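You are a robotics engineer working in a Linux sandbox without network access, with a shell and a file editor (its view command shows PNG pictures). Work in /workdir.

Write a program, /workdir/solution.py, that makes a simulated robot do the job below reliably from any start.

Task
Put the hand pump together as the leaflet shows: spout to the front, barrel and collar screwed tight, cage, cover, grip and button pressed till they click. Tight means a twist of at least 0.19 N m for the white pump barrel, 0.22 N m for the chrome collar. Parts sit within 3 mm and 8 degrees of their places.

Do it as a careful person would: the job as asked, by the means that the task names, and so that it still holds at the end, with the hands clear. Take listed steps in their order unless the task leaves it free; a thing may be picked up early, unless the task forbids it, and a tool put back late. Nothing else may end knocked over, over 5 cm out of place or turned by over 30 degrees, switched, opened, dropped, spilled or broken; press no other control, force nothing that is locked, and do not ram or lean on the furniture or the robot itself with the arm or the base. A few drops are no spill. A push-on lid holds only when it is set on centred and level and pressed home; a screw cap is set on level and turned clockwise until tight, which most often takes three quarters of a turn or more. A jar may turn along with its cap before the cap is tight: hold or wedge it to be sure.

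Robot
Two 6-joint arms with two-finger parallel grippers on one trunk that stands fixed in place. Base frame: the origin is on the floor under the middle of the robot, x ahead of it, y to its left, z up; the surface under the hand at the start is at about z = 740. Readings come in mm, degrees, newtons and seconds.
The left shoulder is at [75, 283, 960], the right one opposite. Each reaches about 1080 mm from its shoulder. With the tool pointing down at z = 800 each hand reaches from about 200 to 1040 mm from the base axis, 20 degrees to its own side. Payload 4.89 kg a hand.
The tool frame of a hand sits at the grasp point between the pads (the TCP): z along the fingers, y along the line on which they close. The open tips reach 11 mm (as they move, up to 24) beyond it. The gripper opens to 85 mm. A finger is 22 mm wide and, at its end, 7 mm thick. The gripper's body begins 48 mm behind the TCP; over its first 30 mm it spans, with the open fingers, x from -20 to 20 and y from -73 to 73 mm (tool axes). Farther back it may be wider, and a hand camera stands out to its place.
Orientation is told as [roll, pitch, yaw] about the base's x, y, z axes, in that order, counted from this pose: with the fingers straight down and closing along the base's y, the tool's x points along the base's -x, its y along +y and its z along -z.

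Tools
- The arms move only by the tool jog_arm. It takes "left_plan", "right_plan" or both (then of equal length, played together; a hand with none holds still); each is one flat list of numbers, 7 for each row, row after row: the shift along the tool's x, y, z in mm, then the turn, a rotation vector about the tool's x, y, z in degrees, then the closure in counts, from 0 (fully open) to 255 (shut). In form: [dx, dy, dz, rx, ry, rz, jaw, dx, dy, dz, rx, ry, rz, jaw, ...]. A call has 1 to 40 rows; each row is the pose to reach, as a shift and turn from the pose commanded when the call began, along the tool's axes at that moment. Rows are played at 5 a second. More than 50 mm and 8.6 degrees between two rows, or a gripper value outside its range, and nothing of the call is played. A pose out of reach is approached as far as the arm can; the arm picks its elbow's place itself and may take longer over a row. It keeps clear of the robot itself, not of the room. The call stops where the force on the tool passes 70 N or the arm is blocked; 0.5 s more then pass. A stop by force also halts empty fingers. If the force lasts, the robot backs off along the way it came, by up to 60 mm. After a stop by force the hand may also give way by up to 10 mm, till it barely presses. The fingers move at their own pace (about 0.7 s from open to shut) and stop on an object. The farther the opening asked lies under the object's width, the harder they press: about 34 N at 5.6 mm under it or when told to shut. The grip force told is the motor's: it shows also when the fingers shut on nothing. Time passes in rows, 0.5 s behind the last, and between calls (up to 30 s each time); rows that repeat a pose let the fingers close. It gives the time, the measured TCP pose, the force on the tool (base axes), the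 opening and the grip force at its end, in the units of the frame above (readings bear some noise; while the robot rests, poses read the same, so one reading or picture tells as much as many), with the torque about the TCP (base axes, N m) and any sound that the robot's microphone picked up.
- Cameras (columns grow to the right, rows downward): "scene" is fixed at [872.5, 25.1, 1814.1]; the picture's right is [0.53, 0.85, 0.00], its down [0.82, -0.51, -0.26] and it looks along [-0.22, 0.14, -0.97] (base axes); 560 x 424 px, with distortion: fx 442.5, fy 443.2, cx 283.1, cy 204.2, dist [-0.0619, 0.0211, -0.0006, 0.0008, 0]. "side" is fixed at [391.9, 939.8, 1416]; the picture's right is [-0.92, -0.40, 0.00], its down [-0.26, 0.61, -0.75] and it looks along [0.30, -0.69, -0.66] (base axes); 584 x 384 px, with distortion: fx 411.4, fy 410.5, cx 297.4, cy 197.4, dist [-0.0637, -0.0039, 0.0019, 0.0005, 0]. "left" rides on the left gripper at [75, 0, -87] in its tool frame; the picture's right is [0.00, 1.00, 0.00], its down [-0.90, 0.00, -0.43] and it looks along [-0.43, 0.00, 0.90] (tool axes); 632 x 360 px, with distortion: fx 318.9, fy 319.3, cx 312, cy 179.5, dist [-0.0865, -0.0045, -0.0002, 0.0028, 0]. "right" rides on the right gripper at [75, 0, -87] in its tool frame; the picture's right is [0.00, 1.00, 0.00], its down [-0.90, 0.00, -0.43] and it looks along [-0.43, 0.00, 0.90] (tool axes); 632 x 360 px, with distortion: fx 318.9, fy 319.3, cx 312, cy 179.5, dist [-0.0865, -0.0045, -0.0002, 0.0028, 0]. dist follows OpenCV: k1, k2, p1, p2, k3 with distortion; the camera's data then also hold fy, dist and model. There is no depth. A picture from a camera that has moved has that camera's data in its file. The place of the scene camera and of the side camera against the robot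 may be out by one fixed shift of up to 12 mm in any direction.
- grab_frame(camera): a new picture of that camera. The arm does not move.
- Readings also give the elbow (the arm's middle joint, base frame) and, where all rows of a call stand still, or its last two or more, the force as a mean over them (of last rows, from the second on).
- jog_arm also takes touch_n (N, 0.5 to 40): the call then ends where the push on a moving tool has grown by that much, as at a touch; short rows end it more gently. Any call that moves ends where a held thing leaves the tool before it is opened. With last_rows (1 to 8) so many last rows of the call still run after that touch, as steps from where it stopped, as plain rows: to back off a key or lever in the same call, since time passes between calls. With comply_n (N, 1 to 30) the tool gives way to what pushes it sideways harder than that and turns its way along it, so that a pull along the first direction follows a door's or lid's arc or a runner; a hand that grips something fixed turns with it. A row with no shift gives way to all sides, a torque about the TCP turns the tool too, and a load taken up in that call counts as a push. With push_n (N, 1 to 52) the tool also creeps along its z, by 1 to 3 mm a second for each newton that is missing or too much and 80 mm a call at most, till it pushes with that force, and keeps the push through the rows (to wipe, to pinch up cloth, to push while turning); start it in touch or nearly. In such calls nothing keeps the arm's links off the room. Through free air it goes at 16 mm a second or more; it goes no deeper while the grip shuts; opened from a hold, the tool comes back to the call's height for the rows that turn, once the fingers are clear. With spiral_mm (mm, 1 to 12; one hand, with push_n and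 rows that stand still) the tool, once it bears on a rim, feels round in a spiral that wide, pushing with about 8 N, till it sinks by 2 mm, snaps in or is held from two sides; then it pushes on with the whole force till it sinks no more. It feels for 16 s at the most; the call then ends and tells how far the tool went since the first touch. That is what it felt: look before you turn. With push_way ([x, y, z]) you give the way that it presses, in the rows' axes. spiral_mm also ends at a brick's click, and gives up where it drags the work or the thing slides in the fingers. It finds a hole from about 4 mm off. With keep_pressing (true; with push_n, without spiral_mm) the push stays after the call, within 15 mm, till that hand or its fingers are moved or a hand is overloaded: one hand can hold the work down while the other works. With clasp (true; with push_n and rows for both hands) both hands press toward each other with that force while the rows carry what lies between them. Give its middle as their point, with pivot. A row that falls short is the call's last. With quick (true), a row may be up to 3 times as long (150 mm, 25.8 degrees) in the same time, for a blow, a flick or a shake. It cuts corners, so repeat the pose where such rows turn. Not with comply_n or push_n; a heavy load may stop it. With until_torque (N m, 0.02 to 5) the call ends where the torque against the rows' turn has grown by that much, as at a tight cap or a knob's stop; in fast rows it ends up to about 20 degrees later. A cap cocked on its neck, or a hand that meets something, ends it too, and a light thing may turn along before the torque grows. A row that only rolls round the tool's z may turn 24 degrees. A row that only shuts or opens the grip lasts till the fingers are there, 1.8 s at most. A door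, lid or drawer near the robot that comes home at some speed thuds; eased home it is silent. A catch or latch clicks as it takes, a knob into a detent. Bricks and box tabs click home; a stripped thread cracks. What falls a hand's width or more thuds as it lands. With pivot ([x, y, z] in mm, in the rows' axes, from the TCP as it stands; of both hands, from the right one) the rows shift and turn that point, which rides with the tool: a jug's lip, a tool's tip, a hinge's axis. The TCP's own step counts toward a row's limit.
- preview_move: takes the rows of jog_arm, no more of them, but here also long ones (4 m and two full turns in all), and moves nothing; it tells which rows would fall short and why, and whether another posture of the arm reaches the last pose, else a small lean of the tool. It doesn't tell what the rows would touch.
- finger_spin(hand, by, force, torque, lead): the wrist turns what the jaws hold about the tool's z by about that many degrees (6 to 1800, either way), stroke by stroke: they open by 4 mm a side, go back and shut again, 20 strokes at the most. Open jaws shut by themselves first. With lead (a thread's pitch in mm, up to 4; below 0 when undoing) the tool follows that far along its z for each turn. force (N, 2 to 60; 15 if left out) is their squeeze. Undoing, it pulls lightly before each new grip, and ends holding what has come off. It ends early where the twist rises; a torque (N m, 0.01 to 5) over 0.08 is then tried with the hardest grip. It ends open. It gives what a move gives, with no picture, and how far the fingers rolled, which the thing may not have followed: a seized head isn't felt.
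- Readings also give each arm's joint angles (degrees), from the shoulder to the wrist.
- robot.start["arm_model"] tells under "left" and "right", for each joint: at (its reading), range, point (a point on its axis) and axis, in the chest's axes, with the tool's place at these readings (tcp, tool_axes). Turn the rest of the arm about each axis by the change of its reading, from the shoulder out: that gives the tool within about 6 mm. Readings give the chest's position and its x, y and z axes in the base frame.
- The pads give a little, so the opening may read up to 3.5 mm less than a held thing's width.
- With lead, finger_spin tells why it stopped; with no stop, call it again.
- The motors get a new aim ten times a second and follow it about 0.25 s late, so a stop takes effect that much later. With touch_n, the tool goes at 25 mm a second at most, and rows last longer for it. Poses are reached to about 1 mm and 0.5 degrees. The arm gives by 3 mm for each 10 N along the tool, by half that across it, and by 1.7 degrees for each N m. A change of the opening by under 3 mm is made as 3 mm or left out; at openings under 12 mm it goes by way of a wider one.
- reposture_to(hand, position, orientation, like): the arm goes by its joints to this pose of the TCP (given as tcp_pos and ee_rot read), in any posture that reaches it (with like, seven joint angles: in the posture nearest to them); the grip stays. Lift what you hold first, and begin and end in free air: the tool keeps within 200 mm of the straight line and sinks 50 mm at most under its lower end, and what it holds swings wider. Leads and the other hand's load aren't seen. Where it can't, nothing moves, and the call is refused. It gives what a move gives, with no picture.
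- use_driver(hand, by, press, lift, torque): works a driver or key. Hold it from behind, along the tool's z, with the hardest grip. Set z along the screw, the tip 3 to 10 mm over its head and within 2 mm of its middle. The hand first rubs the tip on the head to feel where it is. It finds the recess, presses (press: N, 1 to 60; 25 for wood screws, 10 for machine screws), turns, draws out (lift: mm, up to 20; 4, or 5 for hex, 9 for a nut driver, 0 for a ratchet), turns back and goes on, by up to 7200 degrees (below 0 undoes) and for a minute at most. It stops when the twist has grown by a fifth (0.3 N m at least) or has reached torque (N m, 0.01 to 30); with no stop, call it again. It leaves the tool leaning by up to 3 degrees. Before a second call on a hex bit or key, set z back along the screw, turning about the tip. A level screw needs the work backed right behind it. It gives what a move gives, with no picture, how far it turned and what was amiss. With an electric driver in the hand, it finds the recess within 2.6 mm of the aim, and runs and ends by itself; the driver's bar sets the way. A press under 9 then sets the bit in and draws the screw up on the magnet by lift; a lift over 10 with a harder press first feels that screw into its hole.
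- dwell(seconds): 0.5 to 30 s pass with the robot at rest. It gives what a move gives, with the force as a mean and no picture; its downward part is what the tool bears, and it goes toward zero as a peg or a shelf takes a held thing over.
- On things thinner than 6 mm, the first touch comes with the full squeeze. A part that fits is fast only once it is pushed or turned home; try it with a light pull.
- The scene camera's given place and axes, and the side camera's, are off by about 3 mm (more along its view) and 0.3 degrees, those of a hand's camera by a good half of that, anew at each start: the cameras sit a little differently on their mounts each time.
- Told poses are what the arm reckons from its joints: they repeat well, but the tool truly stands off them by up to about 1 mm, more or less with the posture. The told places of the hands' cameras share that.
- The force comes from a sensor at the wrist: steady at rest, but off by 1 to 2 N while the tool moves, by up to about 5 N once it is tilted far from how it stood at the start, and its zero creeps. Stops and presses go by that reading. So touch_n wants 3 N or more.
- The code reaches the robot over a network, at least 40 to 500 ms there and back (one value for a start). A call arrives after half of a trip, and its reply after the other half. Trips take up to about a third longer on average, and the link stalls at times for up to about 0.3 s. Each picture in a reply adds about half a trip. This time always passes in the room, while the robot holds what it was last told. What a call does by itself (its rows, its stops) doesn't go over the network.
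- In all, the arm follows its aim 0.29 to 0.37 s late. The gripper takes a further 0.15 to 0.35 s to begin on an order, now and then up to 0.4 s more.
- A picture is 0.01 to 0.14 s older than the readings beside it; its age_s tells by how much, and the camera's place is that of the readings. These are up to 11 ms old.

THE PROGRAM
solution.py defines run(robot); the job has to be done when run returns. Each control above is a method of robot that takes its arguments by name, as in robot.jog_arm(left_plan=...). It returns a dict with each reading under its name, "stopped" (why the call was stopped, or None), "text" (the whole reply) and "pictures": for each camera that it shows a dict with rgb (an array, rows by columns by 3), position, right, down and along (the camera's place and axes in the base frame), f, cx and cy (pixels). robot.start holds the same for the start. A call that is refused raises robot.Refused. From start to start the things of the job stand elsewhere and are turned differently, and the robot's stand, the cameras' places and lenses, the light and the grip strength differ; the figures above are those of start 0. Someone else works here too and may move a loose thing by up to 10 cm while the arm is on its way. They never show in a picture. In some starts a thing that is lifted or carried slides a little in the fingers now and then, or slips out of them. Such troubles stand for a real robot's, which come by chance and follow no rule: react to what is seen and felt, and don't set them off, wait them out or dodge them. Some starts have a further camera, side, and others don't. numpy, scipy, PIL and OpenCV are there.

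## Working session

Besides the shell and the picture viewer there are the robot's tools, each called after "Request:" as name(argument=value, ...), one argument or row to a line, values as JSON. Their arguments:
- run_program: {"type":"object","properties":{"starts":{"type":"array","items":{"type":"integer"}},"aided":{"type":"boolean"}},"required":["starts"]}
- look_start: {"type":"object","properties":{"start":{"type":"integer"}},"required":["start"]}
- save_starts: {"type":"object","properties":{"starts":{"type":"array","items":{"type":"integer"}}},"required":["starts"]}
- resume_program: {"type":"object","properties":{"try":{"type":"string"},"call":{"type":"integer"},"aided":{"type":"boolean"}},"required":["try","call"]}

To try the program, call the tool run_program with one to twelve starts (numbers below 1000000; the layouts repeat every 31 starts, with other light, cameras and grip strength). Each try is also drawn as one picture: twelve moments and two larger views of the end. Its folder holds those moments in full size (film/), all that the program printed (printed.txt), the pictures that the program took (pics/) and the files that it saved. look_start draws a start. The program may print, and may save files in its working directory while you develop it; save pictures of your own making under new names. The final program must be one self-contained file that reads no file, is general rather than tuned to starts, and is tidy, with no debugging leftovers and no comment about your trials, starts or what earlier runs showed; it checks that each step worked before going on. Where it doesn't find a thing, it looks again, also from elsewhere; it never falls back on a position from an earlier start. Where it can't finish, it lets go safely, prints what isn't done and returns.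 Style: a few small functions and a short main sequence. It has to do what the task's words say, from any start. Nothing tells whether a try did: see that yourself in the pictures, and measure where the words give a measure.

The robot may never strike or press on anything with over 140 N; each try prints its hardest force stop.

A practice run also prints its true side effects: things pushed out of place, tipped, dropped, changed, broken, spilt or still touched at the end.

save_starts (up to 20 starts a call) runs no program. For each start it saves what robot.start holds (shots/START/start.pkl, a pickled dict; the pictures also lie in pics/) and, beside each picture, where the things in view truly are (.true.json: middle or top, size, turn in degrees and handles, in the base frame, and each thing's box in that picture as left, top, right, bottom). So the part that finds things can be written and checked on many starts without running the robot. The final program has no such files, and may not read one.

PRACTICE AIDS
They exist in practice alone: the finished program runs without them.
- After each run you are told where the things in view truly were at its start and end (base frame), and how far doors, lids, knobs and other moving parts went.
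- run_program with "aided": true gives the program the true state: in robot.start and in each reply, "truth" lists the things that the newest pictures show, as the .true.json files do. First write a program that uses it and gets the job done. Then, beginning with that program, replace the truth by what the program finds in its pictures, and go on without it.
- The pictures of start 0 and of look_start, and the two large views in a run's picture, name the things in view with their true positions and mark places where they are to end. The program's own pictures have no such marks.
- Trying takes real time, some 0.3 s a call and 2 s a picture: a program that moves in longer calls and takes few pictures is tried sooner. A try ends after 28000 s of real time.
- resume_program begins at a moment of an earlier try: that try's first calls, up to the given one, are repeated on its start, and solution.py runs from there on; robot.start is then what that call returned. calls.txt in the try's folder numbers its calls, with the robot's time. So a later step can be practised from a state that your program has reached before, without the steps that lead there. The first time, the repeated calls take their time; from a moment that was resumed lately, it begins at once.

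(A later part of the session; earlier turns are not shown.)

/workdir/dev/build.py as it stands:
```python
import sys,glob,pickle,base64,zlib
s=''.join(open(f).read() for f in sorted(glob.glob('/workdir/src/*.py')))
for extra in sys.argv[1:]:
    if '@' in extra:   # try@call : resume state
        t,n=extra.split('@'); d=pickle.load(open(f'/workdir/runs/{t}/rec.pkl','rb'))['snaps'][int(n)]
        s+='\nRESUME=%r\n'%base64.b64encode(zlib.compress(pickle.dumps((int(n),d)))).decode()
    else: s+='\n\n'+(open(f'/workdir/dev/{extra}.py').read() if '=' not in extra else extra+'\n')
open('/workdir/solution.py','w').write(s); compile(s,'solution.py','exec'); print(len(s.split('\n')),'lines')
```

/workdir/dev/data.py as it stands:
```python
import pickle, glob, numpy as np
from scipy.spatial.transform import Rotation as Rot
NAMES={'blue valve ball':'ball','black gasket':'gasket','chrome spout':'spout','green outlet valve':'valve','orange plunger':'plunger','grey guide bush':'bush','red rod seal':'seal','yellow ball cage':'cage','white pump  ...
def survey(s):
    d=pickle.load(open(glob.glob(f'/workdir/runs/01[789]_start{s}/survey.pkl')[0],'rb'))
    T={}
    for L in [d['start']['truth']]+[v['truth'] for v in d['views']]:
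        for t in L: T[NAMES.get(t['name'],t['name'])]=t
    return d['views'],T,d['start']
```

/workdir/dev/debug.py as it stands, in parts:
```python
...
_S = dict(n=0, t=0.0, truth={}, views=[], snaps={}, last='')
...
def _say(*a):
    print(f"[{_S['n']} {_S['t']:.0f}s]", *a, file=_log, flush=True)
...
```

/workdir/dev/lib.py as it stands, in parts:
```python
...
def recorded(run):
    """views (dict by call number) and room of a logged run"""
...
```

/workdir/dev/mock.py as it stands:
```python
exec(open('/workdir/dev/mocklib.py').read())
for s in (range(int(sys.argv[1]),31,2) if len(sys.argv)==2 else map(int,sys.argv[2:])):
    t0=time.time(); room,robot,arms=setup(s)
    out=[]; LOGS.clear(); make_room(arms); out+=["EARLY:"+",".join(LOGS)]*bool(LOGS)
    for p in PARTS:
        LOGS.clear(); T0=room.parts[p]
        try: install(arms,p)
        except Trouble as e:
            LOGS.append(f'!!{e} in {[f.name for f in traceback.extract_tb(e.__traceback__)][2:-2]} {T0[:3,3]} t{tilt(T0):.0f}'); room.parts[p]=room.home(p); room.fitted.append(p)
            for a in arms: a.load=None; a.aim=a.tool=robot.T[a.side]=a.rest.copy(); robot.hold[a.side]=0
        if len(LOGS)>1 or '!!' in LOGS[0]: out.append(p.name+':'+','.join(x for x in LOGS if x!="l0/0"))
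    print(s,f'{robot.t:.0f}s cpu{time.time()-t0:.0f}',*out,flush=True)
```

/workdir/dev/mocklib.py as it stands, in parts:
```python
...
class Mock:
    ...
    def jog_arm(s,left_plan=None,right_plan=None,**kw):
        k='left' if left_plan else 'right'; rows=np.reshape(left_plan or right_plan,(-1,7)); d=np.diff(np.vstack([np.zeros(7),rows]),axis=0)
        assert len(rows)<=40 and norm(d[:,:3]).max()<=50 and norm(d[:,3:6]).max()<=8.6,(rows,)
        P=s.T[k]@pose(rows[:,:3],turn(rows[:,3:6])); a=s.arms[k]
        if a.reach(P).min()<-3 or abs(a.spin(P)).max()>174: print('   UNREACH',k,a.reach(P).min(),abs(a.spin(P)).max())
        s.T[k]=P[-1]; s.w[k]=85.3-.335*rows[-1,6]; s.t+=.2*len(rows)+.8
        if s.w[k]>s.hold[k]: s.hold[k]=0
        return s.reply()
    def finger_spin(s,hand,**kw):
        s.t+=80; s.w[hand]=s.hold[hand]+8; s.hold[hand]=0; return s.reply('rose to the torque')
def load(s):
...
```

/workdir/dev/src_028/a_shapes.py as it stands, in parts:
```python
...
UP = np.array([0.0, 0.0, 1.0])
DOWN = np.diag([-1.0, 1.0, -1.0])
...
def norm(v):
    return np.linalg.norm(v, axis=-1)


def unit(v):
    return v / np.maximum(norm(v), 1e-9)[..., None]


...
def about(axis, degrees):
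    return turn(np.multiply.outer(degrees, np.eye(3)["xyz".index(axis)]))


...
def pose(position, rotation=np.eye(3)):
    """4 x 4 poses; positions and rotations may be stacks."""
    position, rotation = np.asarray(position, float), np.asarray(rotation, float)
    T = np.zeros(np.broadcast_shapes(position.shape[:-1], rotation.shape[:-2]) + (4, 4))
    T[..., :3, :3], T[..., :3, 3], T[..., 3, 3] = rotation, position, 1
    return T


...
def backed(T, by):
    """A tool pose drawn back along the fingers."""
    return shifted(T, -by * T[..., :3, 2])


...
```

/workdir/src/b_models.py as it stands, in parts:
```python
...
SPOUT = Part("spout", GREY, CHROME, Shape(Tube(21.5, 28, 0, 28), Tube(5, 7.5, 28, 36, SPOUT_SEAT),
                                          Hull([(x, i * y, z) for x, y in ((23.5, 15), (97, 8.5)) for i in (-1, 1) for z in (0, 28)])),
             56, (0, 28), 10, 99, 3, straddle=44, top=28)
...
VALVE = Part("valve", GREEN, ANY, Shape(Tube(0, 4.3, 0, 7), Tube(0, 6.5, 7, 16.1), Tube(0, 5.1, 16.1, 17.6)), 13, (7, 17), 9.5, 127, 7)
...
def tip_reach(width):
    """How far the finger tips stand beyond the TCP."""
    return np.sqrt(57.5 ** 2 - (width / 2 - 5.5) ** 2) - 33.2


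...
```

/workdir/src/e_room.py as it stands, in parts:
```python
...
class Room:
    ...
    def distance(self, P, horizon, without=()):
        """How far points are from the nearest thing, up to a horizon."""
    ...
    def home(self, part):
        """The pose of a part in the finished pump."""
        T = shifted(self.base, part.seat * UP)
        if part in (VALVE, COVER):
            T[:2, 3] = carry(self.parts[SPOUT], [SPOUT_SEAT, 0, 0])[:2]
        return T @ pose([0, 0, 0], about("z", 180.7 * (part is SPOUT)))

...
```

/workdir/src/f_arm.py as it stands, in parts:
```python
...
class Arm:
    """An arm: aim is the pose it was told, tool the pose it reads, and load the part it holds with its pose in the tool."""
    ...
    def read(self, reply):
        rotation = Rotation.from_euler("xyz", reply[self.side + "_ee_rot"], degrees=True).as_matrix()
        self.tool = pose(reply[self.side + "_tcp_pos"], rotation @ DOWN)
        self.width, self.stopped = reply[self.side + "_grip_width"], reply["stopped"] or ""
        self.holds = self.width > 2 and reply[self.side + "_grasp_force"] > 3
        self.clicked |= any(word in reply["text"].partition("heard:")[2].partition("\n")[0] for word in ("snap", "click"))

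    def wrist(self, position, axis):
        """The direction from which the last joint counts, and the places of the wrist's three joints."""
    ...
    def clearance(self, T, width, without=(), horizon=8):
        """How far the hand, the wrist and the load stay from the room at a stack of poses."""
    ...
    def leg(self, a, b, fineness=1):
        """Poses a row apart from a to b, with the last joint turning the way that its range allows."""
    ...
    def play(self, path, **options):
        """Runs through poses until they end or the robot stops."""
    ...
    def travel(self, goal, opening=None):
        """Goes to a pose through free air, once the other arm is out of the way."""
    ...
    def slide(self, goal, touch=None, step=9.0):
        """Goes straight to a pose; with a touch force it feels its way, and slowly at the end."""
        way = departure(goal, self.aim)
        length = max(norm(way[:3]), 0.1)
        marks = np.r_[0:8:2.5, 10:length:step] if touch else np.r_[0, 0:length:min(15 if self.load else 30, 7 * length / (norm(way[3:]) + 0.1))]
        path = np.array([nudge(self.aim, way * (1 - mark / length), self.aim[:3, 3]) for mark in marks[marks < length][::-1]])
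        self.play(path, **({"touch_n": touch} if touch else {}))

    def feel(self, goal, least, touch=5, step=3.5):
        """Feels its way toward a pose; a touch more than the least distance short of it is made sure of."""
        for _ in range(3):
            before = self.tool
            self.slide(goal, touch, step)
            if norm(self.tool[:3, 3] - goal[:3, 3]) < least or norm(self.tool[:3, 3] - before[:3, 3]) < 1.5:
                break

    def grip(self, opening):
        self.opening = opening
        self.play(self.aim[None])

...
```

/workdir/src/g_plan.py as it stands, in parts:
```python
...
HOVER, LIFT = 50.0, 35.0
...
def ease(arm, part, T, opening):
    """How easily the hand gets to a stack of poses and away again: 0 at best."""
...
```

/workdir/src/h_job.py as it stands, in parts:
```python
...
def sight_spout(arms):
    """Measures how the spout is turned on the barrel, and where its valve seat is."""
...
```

View /tmp/s.png

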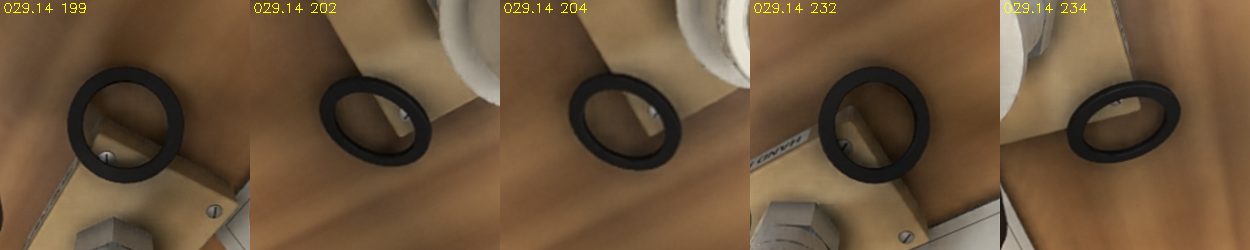

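```bash
cd /workdir; f() { grep -B$3 "$2" runs/$1/log.txt | grep -E -v 'w 8[45]\.|examine' | cut -c1-175 | sed 's/      \. jog//; s/stopped in row.*as was.*/TOUCH/'; }; f 029_start12 'met something' 5; grep -A12 'pick.*seal' runs/029_start12/log.txt | sed -n '/^\[34[0-9]/p' | cut -c1-150 | sed 's/      \. jog//'; echo; f 029_start13 'did not get' 6; echo; f 029_start17 'met something' 7; grep -A22 'met something' runs/029_start17/log.txt | grep -E 'located|pick' | cut -c1-150;  grep -A22 'did not get' runs/029_start13/log.txt | grep -E 'located|pick' | cut -c1-150
```

```text
[284 853s] r 20  [790.5  49.4 818.4] [-7.8  4.6 73.7] F [ 0.1 -0.6 -1. ] w 36.4 0.0 
[286 856s] r 2  [793.2  46.8 794.2] [-7.8  4.6 73.7] F [-0.5  0.   0.5] w 36.4 0.0 
[287 857s] r 6 {'touch_n': 4} [794.   46.9 792.2] [-7.7  4.4 73.7] F [0.4 0.2 1.7] w 36.4 0.1 stopped in row 2 (right hand): the force on the tool changed by as muc
[288 859s] r 6 {'touch_n': 4} [794.4  47.1 792. ] [-7.7  4.4 73.7] F [0.1 0.1 1.3] w 36.4 0.1 stopped in row 2 (right hand): the force on the tool changed by as muc
[288 859s] !! TROUBLE the fingers met something on their way to the seal ['pick']
--
[299 934s] l 24  [800.2  45.1 904.4] [-2.2  4.5 27.3] F [-0.9  0.8 -0.4] w 35.6 0.0 
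[300 938s] l 15  [801.4  49.6 818.5] [  6.1   5.1 104.8] F [-0.6  0.6  0.3] w 35.6 0.0 
[302 940s] l 2  [799.4  46.4 793.5] [  5.9   4.6 104.8] F [-0.4  0.3 -0.2] w 35.6 0.2 
[303 942s] l 6 {'touch_n': 4} [799.1  46.6 790.3] [  5.8   4.5 104.8] F [-0.5  0.4 -0.3] w 35.6 0.0 stopped in row 2 (left hand): the force on the tool changed by a
[304 943s] l 6 {'touch_n': 4} [799.3  46.8 790.2] [  5.8   4.5 104.8] F [-0.9  0.8  0.6] w 35.6 0.0 stopped in row 2 (left hand): the force on the tool changed by a
[304 943s] !! TROUBLE the fingers met something on their way to the seal ['pick']
--
[314 982s] r 20  [792.6  49.8 819.5] [-4.3  5.  78.8] F [ 1.2 -0.4  0.4] w 36.4 0.0 
[316 984s] r 2  [794.4  47.5 793.9] [-4.3  5.  78.8] F [ 0.6 -0.8 -0.7] w 36.4 0.1 
[317 985s] r 6 {'touch_n': 4} [795.4  47.1 791.1] [-4.2  4.8 78.8] F [ 0.8 -0.4  1. ] w 36.4 0.1 stopped in row 2 (right hand): the force on the tool changed by as 
[318 987s] r 6 {'touch_n': 4} [795.6  47.  790.9] [-4.2  4.8 78.8] F [-0.2 -0.2  1.3] w 36.4 0.1 stopped in row 2 (right hand): the force on the tool changed by as 
[318 987s] !! TROUBLE the fingers met something on their way to the seal ['pick']
--
[327 1011s] pick left seal lean 15 tool tilt 10 [-2.2  0.  26.1]
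[328 1020s] l 5  [804.   51.5 816.8] [  9.6   2.9 119.6] F [-1.   0.4 -1.4] w 36.4 0.3 
[330 1023s] l 2  [801.   47.8 792.1] [  9.3   2.6 119.6] F [-1.7 -2.3 -0.7] w 36.4 0.0 
[331 1024s] l 6 {'touch_n': 4} [800.7  47.7 789.5] [  9.3   2.4 119.5] F [-0.3 -0.3  0.7] w 36.4 0.1 stopped in row 2 (left hand): the force on the tool changed by 
[332 1026s] l 6 {'touch_n': 4} [800.8  47.6 789.6] [  9.3   2.5 119.5] F [-0.7  0.2  0.7] w 36.4 0.1 stopped in row 2 (left hand): the force on the tool changed by 
[332 1026s] !! TROUBLE the fingers met something on their way to the seal ['pick']
[340 1046s] pick right seal lean 38 tool tilt 16 [-7.9  0.  25.9]
[341 1059s] l 26  [ 521.1  540.8 1059.5] [-0.2  0.2 -0.2] F [-0.8  0.7 -0.5] w 84.8 0.0 
[342 1064s] r 20  [798.9  25.7 819.9] [  1.3 -16.1  89.1] F [-1.2 -0.7 -0.3] w 36.4 0.1 
[344 1066s] r 2  [798.1  34.1 795.3] [  1.3 -16.1  89.6] F [-1.3 -1.   0.1] w 36.4 0.1 
[345 1068s] r 6 {'touch_n': 4} [798.5  40.5 769.3] [  1.3 -16.1  89.6] F [-1.5 -1.  -0.6] w 36.4 0.0 
[346 1071s] r 1  [798.4  40.4 769.4] [  1.3 -16.1  89.6] F [-1.4 -0.6 -0.5] w 20.0 10.1 
[347 1073s] r 4  [797.8  40.6 804.1] [  1.3 -16.1  89.6] F [-0.6 -0.9 -0.4] w 20.0 10.5 
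[347 1073s] set_down right [ 668. -112.  748.] tilt 0
[348 1078s] r 20  [ 661.3 -114.2  808.1] [  0.1 -37.4  18.7] F [-0.4  1.4  0.6] w 20.0 10.0 
[349 1078s]   hold seal at [ 668.5 -111.7  785.6] tilt 0.1 err [ 2.5  1.3 -0.4] true tilt 1 changed [0. 0. 0. 0. 0. 0.]

[78 180s] located cage at [671.8 -34.  758.6] tilt 0.0 err [-0.2  0.  -0.4] true tilt 0
[78 180s] pick left cage lean 0 tool tilt 0 [ 0.   0.  29.8]
[79 187s] l 20  [671.4 -33.9 827.8] [  0.1  -0.1 -33. ] F [-0.4 -0.3 -0.5] w 37.2 0.0 
[81 189s] l 2  [671.3 -34.4 803. ] [  0.1   0.1 -33. ] F [-0.1 -1.1  0.2] w 37.2 0.1 
[82 191s] l 6 {'touch_n': 4} [671.6 -34.2 777.6] [  0.1   0.1 -33. ] F [ 0.  -0.6  0.2] w 37.2 0.2 
[83 192s] l 1  [671.6 -34.2 777.5] [  0.1   0.1 -33. ] F [ 0.  -0.6  0.1] w 18.5 0.0 
[83 192s] !! TROUBLE the fingers did not get the cage ['pick']

[339 1073s] located valve at [961.1 -87.9 756.8] tilt 0.0 err [-0.9 -1.9 -0.2] true tilt 0
[339 1073s] pick left valve lean 38 tool tilt 38 [-11.1   0.   26.5]
[340 1084s] l 19  [920.  -83.8 814.2] [ -0.2 -37.5  -5.8] F [ 1.  -0.3  1.3] w 24.0 0.1 
[342 1086s] l 2  [934.6 -84.3 794.6] [ -0.2 -37.5  -5.7] F [ 0.8 -1.1  0.9] w 24.0 0.1 
[343 1088s] l 6 {'touch_n': 4} [949.4 -91.7 786.9] [ -0.5 -38.2  -5.8] F [ 1.  -1.   0.3] w 24.0 0.0 
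[344 1091s] l 5 {'touch_n': 4} [ 948.4 -102.2  793.9] [  0.1 -38.6  -6.4] F [ 1.1 -0.6  0.8] w 24.0 0.0 stopped in row 5 (left hand): the arm was blocked (forearm o
[345 1092s] l 6 {'touch_n': 4} [948.9 -97.9 790.7] [  0.1 -38.4  -6.3] F [ 0.9 -0.5  2.3] w 24.0 0.1 stopped in row 3 (left hand): the force on the tool changed by 
[345 1092s] !! TROUBLE the fingers met something on their way to the valve ['pick']
[345 1092s] !! TROUBLE the fingers met something on their way to the valve ['pick']
[354 1114s] located valve at [961.  -87.8 756.8] tilt 0.0 err [-1.  -0.8 -0.2] true tilt 0
[354 1114s] pick right valve lean 15 tool tilt 15 [-7.8 -2.1 26.7]
[83 192s] !! TROUBLE the fingers did not get the cage ['pick']
[104 235s] located cage at [728.5 -66.8 758.6] tilt 0.0 err [-0.5  0.2 -0.4] true tilt 0
[104 235s] pick left cage lean 0 tool tilt 0 [ 0.   0.  29.8]
```

```bash
cd /workdir; grep -h 'blocked' runs/02[89]*/log.txt | cut -c1-330; sed -n '343,345p' runs/029_start17/calls.txt | cut -c1-600; python3 - <<'EOF'
import pickle
d=pickle.load(open('/workdir/shots/0/start.pkl','rb'))
print(d['arm_model']['left'])
EOF
```

```text
[344 1091s]      . jog l 5 {'touch_n': 4} [ 948.4 -102.2  793.9] [  0.1 -38.6  -6.4] F [ 1.1 -0.6  0.8] w 24.0 0.0 stopped in row 5 (left hand): the arm was blocked (forearm on something outside); the commanded pose is now th
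343 1087.9 s jog_arm
344 1090.8 s jog_arm
345 1092.3 s jog_arm
{'at': [-6.32, 13.29, 0.0, 89.48, 102.8, 90.06, -6.42], 'range': [[-170.0, 170.0], [-95.0, 112.0], [0.0, 0.0], [2.0, 164.0], [-66.0, 273.0], [-170.0, 170.0], [-175.0, 175.0]], 'point': [[60.0, 420.0, 0.0], [75.2, 282.8, 0.0], [75.2, 282.8, 0.0], [157.9, 423.8, 413.6], [537.8, 465.9, 327.0], [551.8, 339.7, 327.0], [651.3, 350.8, 227.1]], 'axis': [[0.0, 0.0, -1.0], [-0.1101, 0.9939, 0.0], [0.0, 0.0, 0.0], [-0.1101, 0.9939, 0.0], [0.1101, -0.9939, 0.0], [0.9939, 0.1101, 0.0006], [-0.0004, -0.0011, 1.0]], 'slides': [False, False, False, False, False, False, False], 'tcp': [651.3, 350.9, 85.0], 'tool_axes': [[-1.0, 0.0018, -0.0004], [0.0018, 1.0, 0.0011], [0.0004, 0.0011, -1.0]]}
```

View /workdir/runs/029_start17/film.png

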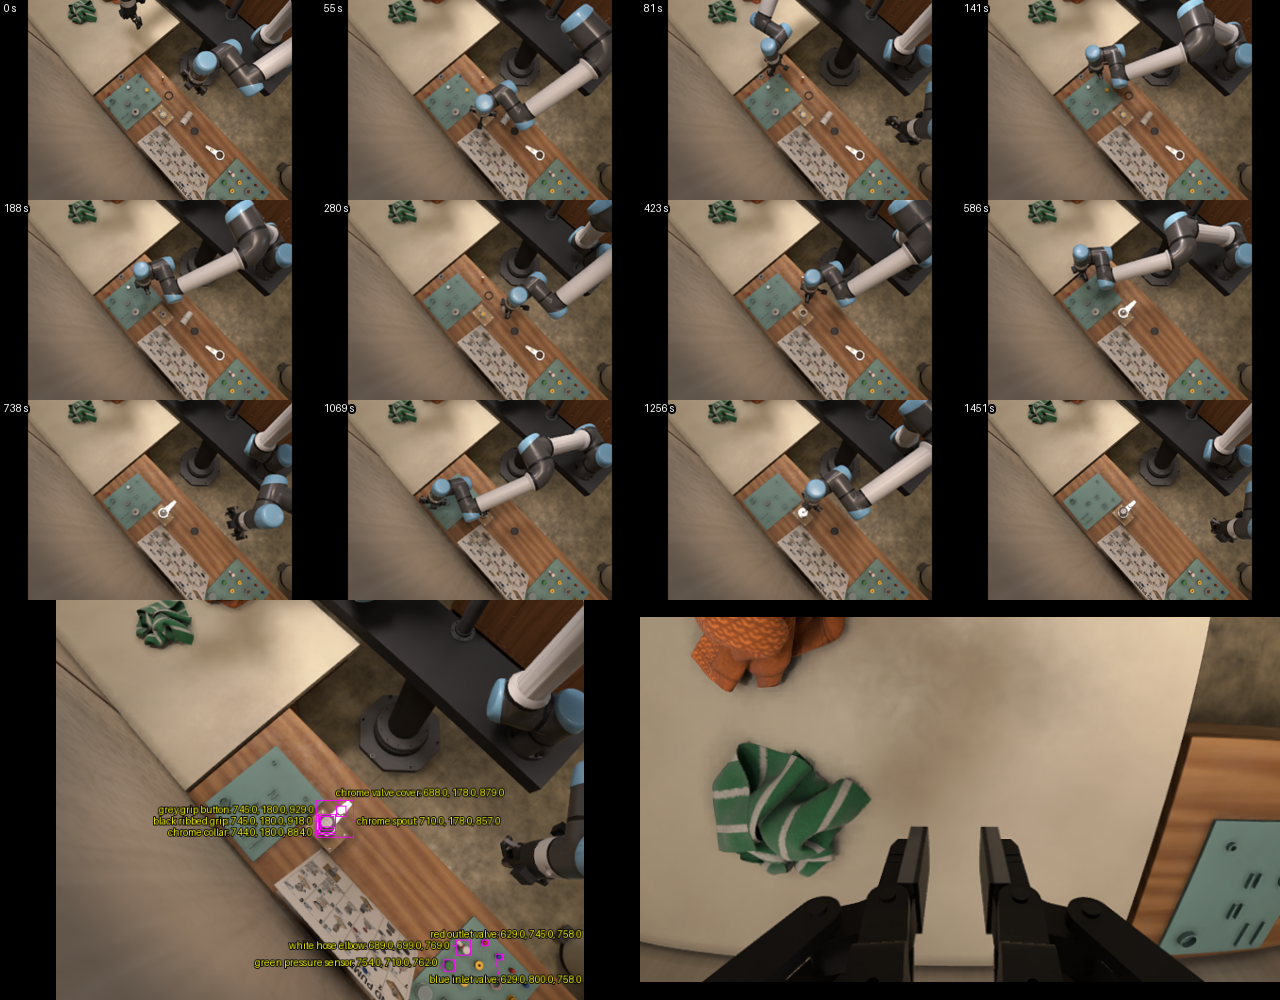

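```bash
cd /workdir; cat > /tmp/b.py <<'EOF'
import sys; sys.path[:0]=['/workdir/dev']
from lib import *
V,info,room,at=recorded('029_start17'); at(341)
class R: start=pickle.load(open('/workdir/shots/0/start.pkl','rb'))
R.start['stopped']=None
arm=Arm(R,'left',room)
def forearm(arm,T):
    w=arm.wrist(T[:3,3],T[:3,2])[1]; d=w[2]-arm.pan; L=norm(d); u=d/L; up=unit(UP-u*u[2])
    a=(425**2-392.2**2+L*L)/(2*L); e=arm.pan+a*u+np.sqrt(max(425**2-a*a,0))*up
    return w,e
print(forearm(arm,arm.tool),R.start['left_elbow'])
for p,r in (([934.6,-84.3,794.6],[-0.2,-37.5,-5.7]),([949.4,-91.7,786.9],[-0.5,-38.2,-5.8]),([948.4,-102.2,793.9],[0.1,-38.6,-6.4])):
    T=pose(p,Rotation.from_euler('xyz',r,degrees=True).as_matrix()@DOWN); w,e=forearm(arm,T)
    P=w[2]+np.outer(np.arange(0,300,30),unit(e-w[2]))
    print(w[2],e,room.distance(P,200).round(0),arm.clearance(T[None],24,[VALVE]))
EOF
python3 /tmp/b.py
```

```text
(array([[ 651.4 ,  350.48, 1287.1 ],
       [ 552.3 ,  339.54, 1287.08],
       [ 537.6 ,  472.73, 1287.08]]), array([ 157.38,  430.75, 1373.65])) [158.0, 424.1, 1373.9]
[771.82  86.75 928.06] [ 435.41  244.25 1053.93] [ 72.  67.  67.  75.  91. 109. 119. 129. 138. 148.] [8.]
[785.15  80.75 917.43] [ 441.51  241.52 1016.86] [ 77.  67.  59.  62.  73.  89.  96. 104. 112. 119.] [8.]
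[784.91  69.53 923.09] [ 440.19  236.19 1008.02] [ 88.  77.  69.  70.  79.  89.  95. 102. 108. 115.] [8.]
```

```bash
cd /workdir; for s in 8 9 12 13 17; do echo $s $(grep -h ' fin ' runs/029_start$s/log.txt | sed 's/.*F \[/[/; s/the twist at the wrist rose to the torque asked for/TQ/; s/fingers rolled//; s/\[.*\] w//') grip $(grep -A6 'pick left collar' runs/029_start$s/log.txt | grep ' l 1 ' | sed 's/.* w //'); done; cat dev/t_torque.py; grep -v '   \. jog' runs/027*/log.txt -h | grep -i -E 'tq|torq' | head -40 | cut -c1-200
```

```text
8 58.5 0.0 : 1060.0 58.5 0.0 TQ : 9.0 69.6 0.1 : 1060.0 69.6 0.1 TQ : 33.0 grip 46.6 28.0
9 58.9 0.0 : 1060.0 59.7 0.0 TQ : 7.0 69.4 0.1 : 1060.0 68.2 0.1 TQ : 27.0 grip 46.8 48.3
12 59.9 0.0 : 1060.0 59.2 0.1 TQ : 7.0 70.0 0.0 : 1060.0 69.7 0.0 TQ : 27.0 grip 47.2 28.9
13 57.6 0.1 : 1060.0 58.1 0.1 TQ : 7.0 70.8 0.1 : 1060.0 70.3 0.1 TQ : 37.0 grip 48.0 45.0
17 59.2 0.1 : 1060.0 57.9 0.0 TQ : 9.0 69.6 0.0 : 1060.0 69.6 0.2 TQ : 19.0 grip 47.2 27.5

def install(arms, part):
    if part is not GASKET: return
    arm = arms[0]; room = arm.room
    T = room.home(BARREL) @ fitting_grasps(BARREL)[0][0]
    arm.travel(backed(T, 50), 52); arm.slide(T); arm.grip(20)
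    def step(d):
        r = arm.robot.jog_arm(left_plan=[0, 0, 0, 0, 0, d, 200] * 3)
        _say('step', d, np.round(r['left_ee_rot'][2], 1), 'tz %.3f' % r['left_ft_torque'][2], r['text'].partition('heard')[2][:30])
        return r
    for d in [-2] * 6 + [2] * 26:
        if 'crack' in step(d)['text']: break
    raise SystemExit
```

```bash
cd /workdir; grep 'INSTALL collar' runs/029_start9/log.txt; cat > dev/t_spout.py <<'EOF'
def _yaws(arm):
    arm.robot.grab_frame(camera='scene'); t=_S['truth']
    return [t[k]['yaw'] for k in ('barrel','spout','collar')]
true_spout=lambda arms: None
def tighten(arm, part):
    room=arm.room
    arm.room.parts[part], arm.load = arm.room.home(part), None
    arm.read(arm.robot.finger_spin(hand=arm.side, by=1030, force=30, lead=2, torque=0.45)); arm.aim=arm.tool; arm.opening=arm.width
    _say('after spin',_yaws(arm))
    goal=pose(np.r_[room.base[:2,3],arm.aim[2,3]],about('z',60.)@DOWN); arm.slide(goal); arm.grip(30)
    for k in range(24):
        d=6 if k<5 else 3
        r = arm.robot.jog_arm(left_plan=[0, 0, d/180, 0, 0, d, 165] * 3); arm.read(r); arm.aim=arm.tool
        _say('step', np.round(r['left_ee_rot'][2], 1), 'tz %.3f' % r['left_ft_torque'][2], _yaws(arm))
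        if abs(r['left_ft_torque'][2])>0.6: break
    arm.grip(70); _say('open',_yaws(arm)); arm.slide(backed(arm.aim,50))
    room.fitted.append(part); arms=[arm,arm.other]
    sight_spout(arms)
    grasps = pose([82, 0, 14 + tip_reach(20)], about("z", [0.0, 180]) @ DOWN)
    grasp = grasps[np.argmax(ease(arm, SPOUT, room.parts[SPOUT] @ grasps, 34))]
    S=room.parts[SPOUT]
    arm.travel(backed(S @ grasp, HOVER), 34); arm.feel(S @ grasp, 2); arm.grip(12)
    for k in range(1,10):
        arm.slide(S@pose([0,0,0],about('z',1.0*k))@grasp); r=arm.robot.dwell(seconds=0.5)
        F=np.array(r['left_contact_force']); a=(arm.tool[:3,3]-room.base[:3,3])/1000
        _say('turn',k,'tz %.3f'%(r['left_ft_torque'][2]+np.cross(a,F)[2]),_yaws(arm))
    arm.grip(34); arm.slide(backed(arm.aim,50)); _say('end',_yaws(arm)); sight_spout(arms)
    raise SystemExit
EOF
python3 dev/build.py debug t_spout 029_start9@325
```

```text
[325 927s] ==== INSTALL collar last grab_frame
1726 lines
```

Request:
resume_program(
  try="029_start9",
  call=325,
  aided=true,
)

```text
start 9: the program ran to its end; ended at 1041 s after 21 calls; force stops 0; side effects: none; picture: runs/030_start9/film.png
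truly, at the start (base frame, mm): blue valve ball middle [621.0, 207.0, 748.0], turned -108.0 degrees; black gasket middle [986.0, -140.0, 742.0], turned 33.0 degrees; chrome spout middle [729.0, 502.0, 758.0], turned -86.0 degrees; green outlet valve middle [700.0, -204.0, 749.0], turned -90.0 degrees; orange plunger middle [721.0, 151.0, 750.0], turned 22.0 degrees; grey guide bush middle [627.0, -53.0, 748.0], turned 20.0 degrees; red rod seal middle [835.0, -98.0, 750.0], turned 90.0 degrees; yellow ball cage middle [718.0, -29.0, 759.0], turned 7.0 degrees; white pump barrel middle [698.0, 236.0, 785.0], turned -115.0 degrees; chrome valve cover middle [754.0, -198.0, 752.0], turned 175.0 degrees; chrome collar middle [833.0, 26.0, 765.0], turned -91.0 degrees; black ribbed grip middle [756.0, 374.0, 750.0], turned -102.0 degrees; grey grip button middle [822.0, -49.0, 763.0], turned -31.0 degrees; small draining board middle [801.0, -48.0, 750.0], turned -91.0 degrees
truly, at the end (base frame, mm): blue valve ball middle [794.0, 180.0, 809.0], turned -96.0 degrees; black gasket middle [794.0, 180.0, 837.0], turned 70.0 degrees; chrome spout middle [760.0, 180.0, 857.0], turned -92.0 degrees; green outlet valve middle [700.0, -204.0, 749.0], turned -90.0 degrees; orange plunger middle [793.0, 180.0, 871.0], turned 61.0 degrees; grey guide bush middle [794.0, 180.0, 881.0], turned 47.0 degrees; red rod seal middle [794.0, 180.0, 892.0], turned 113.0 degrees; yellow ball cage middle [794.0, 180.0, 811.0], turned 31.0 degrees; white pump barrel middle [794.0, 180.0, 835.0], turned -116.0 degrees; chrome valve cover middle [754.0, -198.0, 752.0], turned 175.0 degrees; chrome collar middle [794.0, 180.0, 884.0], turned -24.0 degrees; black ribbed grip middle [756.0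, 374.0, 750.0], turned -102.0 degrees; grey grip button middle [822.0, -50.0, 763.0], turned -31.0 degrees; small draining board middle [801.0, -49.0, 750.0], turned -91.0 degrees; hand pump leaflet middle [938.0, 420.0, 873.0], turned -90.0 degrees
Stopped: row 1 steps farther than a row can; nothing moved. Not done: collar, valve, cover, grip, button
```

```bash
cd /workdir; tail -12 runs/030_start9/log.txt | cut -c1-300
```

```text
[337 954s] seat collar
[338 959s]      . jog l 20  [794.1 180.2 978. ] [ 0.  -0.1 -0.4] F [0.1 0.1 0.6] w 46.4 43.3 
[339 959s]   hold collar at [794.  180.2 959.3] tilt 0.1 err [-0.   0.2  0.3] true tilt 0 changed [0. 0. 0. 0. 0. 0.]
[340 961s]      . jog l 3  [794.  180.  960.5] [ 0.  -0.1 -0.4] F [-0.1  0.3  0.2] w 46.4 43.7 
[341 965s]      . jog l 19 {'touch_n': 5} [794.  179.8 908.6] [0.  0.  0.1] F [-0.2  0.2  1.7] w 46.4 43.5 stopped in row 17 (left hand): the force on the tool changed by as much as was asked; the commanded pose now l
[341 965s] seated collar [-0.1  0.   5.9]
[342 1036s]      . fin l 0 {'by': 1030, 'force': 30, 'lead': 2, 'torque': 0.45} [793.8 180.2 904.9] [   0.5   -0.6 -129.3] F [ 0.  -0.4  0.7] w 69.4 0.0  fingers rolled: 1030.0
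[343 1036s] after spin [-116.0, -92.0, -24.0]
[344 1039s]      . jog l 24  [794.3 177.7 904.8] [  0.3   0.  176.4] F [ 0.2 -0.1  0.8] w 69.4 0.1  left hand out of reach, approached as far as the arm can: row 9 (row 9: joint 6 at its end (1 is at the shoulder); short by 2.0 mm and 4.0 degrees)
[345 1039s] REFUSED jog_arm row 1 steps farther than a row can; nothing moved {'left_plan': [-0.5114844728982462, -2.069380637936831, -0.11083672149595714, 0.1889433177383509, -0.30473437526797675, 116.39969123837477, 47.46268656716415]}
[346 1041s]      . jog r 3  [ 521.1 -541.1 1059.9] [0.2 0.1 0.2] F [0.  0.5 0.4] w 14.8 0.1 
[346 1041s] END cpu 4
```

```bash
cd /workdir; python3 - <<'EOF'
s=open('dev/t_spout.py').read()
a=s[s.index("    arm.read(arm.robot.finger_spin"):s.index("    for k in range(24)")]
s=s.replace(a,'''    for by in (300,300,200,100,100):
        arm.read(arm.robot.finger_spin(hand=arm.side, by=by, force=30, lead=2, torque=0.45)); arm.aim=arm.tool; arm.opening=arm.width
        _say('after spin',_yaws(arm))
    goal=pose(np.r_[room.base[:2,3],arm.aim[2,3]],about('z',30.)@DOWN); arm.play(arm.leg(arm.aim,goal)); arm.grip(30)
''').replace("d=6 if k<5 else 3","d=8 if k<7 else 3").replace('range(24)','range(28)')
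open('dev/t_spout.py','w').write(s)
EOF
python3 dev/build.py debug t_spout 029_start9@325
```

```text
1727 lines
```

Request:
resume_program(
  try="029_start9",
  call=325,
  aided=true,
)

```text
start 9: the program ran to its end; ended at 1182 s after 119 calls; force stops 0; side effects: none; picture: runs/031_start9/film.png
truly, at the start (base frame, mm): blue valve ball middle [621.0, 207.0, 748.0], turned -108.0 degrees; black gasket middle [986.0, -140.0, 742.0], turned 33.0 degrees; chrome spout middle [729.0, 502.0, 758.0], turned -86.0 degrees; green outlet valve middle [700.0, -204.0, 749.0], turned -90.0 degrees; orange plunger middle [721.0, 151.0, 750.0], turned 22.0 degrees; grey guide bush middle [627.0, -53.0, 748.0], turned 20.0 degrees; red rod seal middle [835.0, -98.0, 750.0], turned 90.0 degrees; yellow ball cage middle [718.0, -29.0, 759.0], turned 7.0 degrees; white pump barrel middle [698.0, 236.0, 785.0], turned -115.0 degrees; chrome valve cover middle [754.0, -198.0, 752.0], turned 175.0 degrees; chrome collar middle [833.0, 26.0, 765.0], turned -91.0 degrees; black ribbed grip middle [756.0, 374.0, 750.0], turned -102.0 degrees; grey grip button middle [822.0, -49.0, 763.0], turned -31.0 degrees; small draining board middle [801.0, -48.0, 750.0], turned -91.0 degrees
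truly, at the end (base frame, mm): black gasket middle [794.0, 180.0, 837.0], turned 76.0 degrees; chrome spout middle [760.0, 177.0, 857.0], turned -86.0 degrees; green outlet valve middle [700.0, -204.0, 749.0], turned -90.0 degrees; orange plunger middle [793.0, 180.0, 871.0], turned 61.0 degrees; grey guide bush middle [794.0, 180.0, 881.0], turned 53.0 degrees; red rod seal middle [794.0, 180.0, 892.0], turned 119.0 degrees; white pump barrel middle [794.0, 180.0, 835.0], turned -110.0 degrees; chrome valve cover middle [754.0, -198.0, 752.0], turned 175.0 degrees; chrome collar middle [794.0, 180.0, 884.0], turned -70.0 degrees; black ribbed grip middle [756.0, 374.0, 750.0], turned -102.0 degrees; grey grip button middle [822.0, -50.0, 763.0], turned -31.0 degrees; small draining board middle [801.0, -49.0, 750.0], turned -91.0 degrees; hand pump leaflet middle [938.0, 420.0, 873.0], turned -90.0 degrees
```

```bash
cd /workdir; grep -v '   \. ' runs/031_start9/log.txt | sed -n '/seated collar/,$p' | cut -c1-100
```

```text
[341 966s] seated collar [-0.1  0.   6.3]
[343 987s] after spin [-116.0, -89.0, -7.0]
[345 1018s] after spin [-116.0, -91.0, 53.0]
[347 1038s] after spin [-116.0, -92.0, -147.0]
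[349 1056s] after spin [-116.0, -92.0, 112.0]
[351 1072s] after spin [-116.0, -92.0, 12.0]
[356 1082s] step 22.1 tz 0.030 [-116.0, -92.0, 5.0]
[358 1083s] step 14.1 tz 0.010 [-116.0, -92.0, -3.0]
[360 1085s] step 6.0 tz 0.000 [-116.0, -92.0, -11.0]
[362 1086s] step -2.0 tz 0.000 [-116.0, -92.0, -19.0]
[364 1088s] step -10.1 tz 0.030 [-116.0, -92.0, -27.0]
[366 1090s] step -17.9 tz 0.010 [-116.0, -92.0, -35.0]
[368 1091s] step -26.0 tz 0.030 [-116.0, -92.0, -43.0]
[370 1093s] step -29.0 tz 0.030 [-116.0, -92.0, -46.0]
[372 1094s] step -32.0 tz 0.040 [-116.0, -92.0, -49.0]
[374 1096s] step -35.1 tz 0.010 [-116.0, -92.0, -52.0]
[376 1098s] step -38.0 tz 0.040 [-116.0, -92.0, -55.0]
[378 1099s] step -41.0 tz 0.020 [-116.0, -92.0, -58.0]
[380 1101s] step -44.1 tz 0.080 [-116.0, -92.0, -61.0]
[382 1103s] step -46.7 tz 0.110 [-116.0, -92.0, -64.0]
[384 1104s] step -49.7 tz 0.170 [-116.0, -92.0, -67.0]
[386 1106s] step -52.4 tz 0.290 [-116.0, -92.0, -69.0]
[388 1107s] step -55.6 tz 0.350 [-118.0, -94.0, -72.0]
[390 1109s] step -58.4 tz 0.490 [-119.0, -95.0, -75.0]
[392 1111s] step -61.0 tz 0.590 [-119.0, -95.0, -77.0]
[394 1112s] step -63.9 tz 0.760 [-119.0, -95.0, -79.0]
[396 1114s] open [-119.0, -95.0, -79.0]
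[404 1130s] spout yaw -5.3 seat [739.2 183.3 839. ] -95.0
[410 1142s] turn 1 tz -0.342 [-118.0, -95.0, -79.0]
[413 1144s] turn 2 tz -0.281 [-117.0, -93.0, -77.0]
[416 1147s] turn 3 tz -0.308 [-116.0, -92.0, -77.0]
[419 1150s] turn 4 tz -0.311 [-115.0, -91.0, -76.0]
[422 1152s] turn 5 tz -0.350 [-114.0, -90.0, -75.0]
[425 1154s] turn 6 tz -0.375 [-113.0, -89.0, -73.0]
[428 1157s] turn 7 tz -0.378 [-112.0, -88.0, -72.0]
[431 1160s] turn 8 tz -0.275 [-111.0, -87.0, -71.0]
[434 1162s] turn 9 tz -0.292 [-110.0, -86.0, -70.0]
[437 1166s] end [-110.0, -86.0, -70.0]
[444 1182s] spout yaw 3.0 seat [739.4 175.2 839. ] -86.0
[444 1182s] END cpu 8
```

```bash
cd /workdir
cat dev/mocklib.py; /usr/bin/time -v python3 dev/mock.py 0 15 2>&1 | grep -E 'Maximum res|^15'; free -g
```

```text
import sys,glob,pickle,time,traceback; sys.path[:0]=['/workdir/dev']
exec(''.join(open(f).read() for f in sorted(glob.glob('/workdir/src/[a-y]_*.py'))))
np.set_printoptions(precision=1,suppress=True,linewidth=170)
class Mock:
    class Refused(Exception): pass
    def __init__(s,start):
        s.start=start; s.t=0; s.T={}; s.w={'left':85.3,'right':85.3}; s.hold={'left':0,'right':0}
        for k in s.w: s.T[k]=pose(start[k+'_tcp_pos'],Rotation.from_euler('xyz',start[k+'_ee_rot'],degrees=True).as_matrix()@DOWN)
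    def reply(s,stopped=None):
        r=dict(stopped=stopped,text='',t=s.t)
        for k in s.w:
            r[k+'_tcp_pos']=s.T[k][:3,3]; r[k+'_ee_rot']=Rotation.from_matrix(s.T[k][:3,:3]@DOWN).as_euler('xyz',degrees=True); r[k+'_grip_width']=max(s.w[k],s.hold[k]); r[k+'_contact_force']=[0,0,0]
        return r
    def jog_arm(s,left_plan=None,right_plan=None,**kw):
        k='left' if left_plan else 'right'; rows=np.reshape(left_plan or right_plan,(-1,7)); d=np.diff(np.vstack([np.zeros(7),rows]),axis=0)
        assert len(rows)<=40 and norm(d[:,:3]).max()<=50 and norm(d[:,3:6]).max()<=8.6,(rows,)
        P=s.T[k]@pose(rows[:,:3],turn(rows[:,3:6])); a=s.arms[k]
        if a.reach(P).min()<-3 or abs(a.spin(P)).max()>174: print('   UNREACH',k,a.reach(P).min(),abs(a.spin(P)).max())
        s.T[k]=P[-1]; s.w[k]=85.3-.335*rows[-1,6]; s.t+=.2*len(rows)+.8
        if s.w[k]>s.hold[k]: s.hold[k]=0
        return s.reply()
    def finger_spin(s,hand,**kw):
        s.t+=80; s.w[hand]=s.hold[hand]+8; s.hold[hand]=0; return s.reply('rose to the torque')
def load(s):
    d=pickle.load(open(f'/workdir/dev/rooms/full{s}.pkl','rb')); room=Room()
    room.base,room.leaflet,room.table,room.tops=d['base'],d['leaflet'],d['table'],d['tops']
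    room.fixtures=[(Shape(*[Tube(*b) if isinstance(b,tuple) else Hull(b) for b in bs]),U) for bs,U in d['fixtures']]
    for p in PARTS:
        t=d['truth'][p.name]; U=d['parts'][p.name]; tl=t['tilt']*(p is not BALL)
        az=np.degrees(np.arctan2(U[1,2],U[0,2]))
        R=about('z',np.degrees(np.arctan2(U[1,0],U[0,0]))) if tl<3 else about('z',az)@about('y',float(tl))
        room.parts[p]=rested2(room,p,pose(np.array(t['centre'])-R@p.shape.middle,R))
    return room
def rested2(room,p,T):
    low=T[2,3]-foot_drop(p.shape,T[:3,:3]); gap=(low-TABLE+4)%8-4
    if abs(gap)<1.6 or low<TABLE: T=shifted(T,-gap*UP)
    return T
def locate(arms,part):
    room=arms[0].room; look_at(arms,part,70); return []
Arm.look=lambda s:None
def vantage(arm,point,part,views=(),back=70,_v=vantage):
    class V: pass
    vs=[]
    if views: v=V(); v.frame=arm.tool@CAMERA; vs=[v]
    return _v(arm,point,part,vs,back)
check_hold=lambda arm:None
_pick=pick; LOGS=[]
def pick(arm,part,grasp,there,views):
    T=arm.room.parts[part]; arm.travel(backed(T@grasp,HOVER),opening_for(part)); arm.robot.hold[arm.side]=0
    g=arm.grip
    def grip(o): arm.robot.hold[arm.side]=part.width-4*(part is SEAL); g(o)
    arm.grip=grip
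    try: _pick(arm,part,grasp,there,[])
    finally: del arm.grip
    LOGS.append(f"{arm.side[0]}{180-tilt(T@grasp):.0f}/{180-tilt(grasp):.0f}")
_sd=set_down
def set_down(arm,place):
    part=arm.load[0]; _sd(arm,place); arm.room.parts[part]=place
def push_home(arm,part,_p=push_home):
    arm.clicked=True; _p(arm,part); arm.room.parts[part]=arm.room.home(part)
sight_spout=lambda arms:0
def setup(s):
    room=load(s); robot=Mock(pickle.load(open(f'/workdir/shots/{s}/start.pkl','rb')))
    left,right=arms=[Arm(robot,k,room) for k in ('left','right')]; left.other,right.other=right,left; robot.arms=dict(left=left,right=right)
    return room,robot,arms
               total        used        free      shared  buff/cache   available
Mem:               3           0           3           0           0           3
Swap:              0           0           0
```

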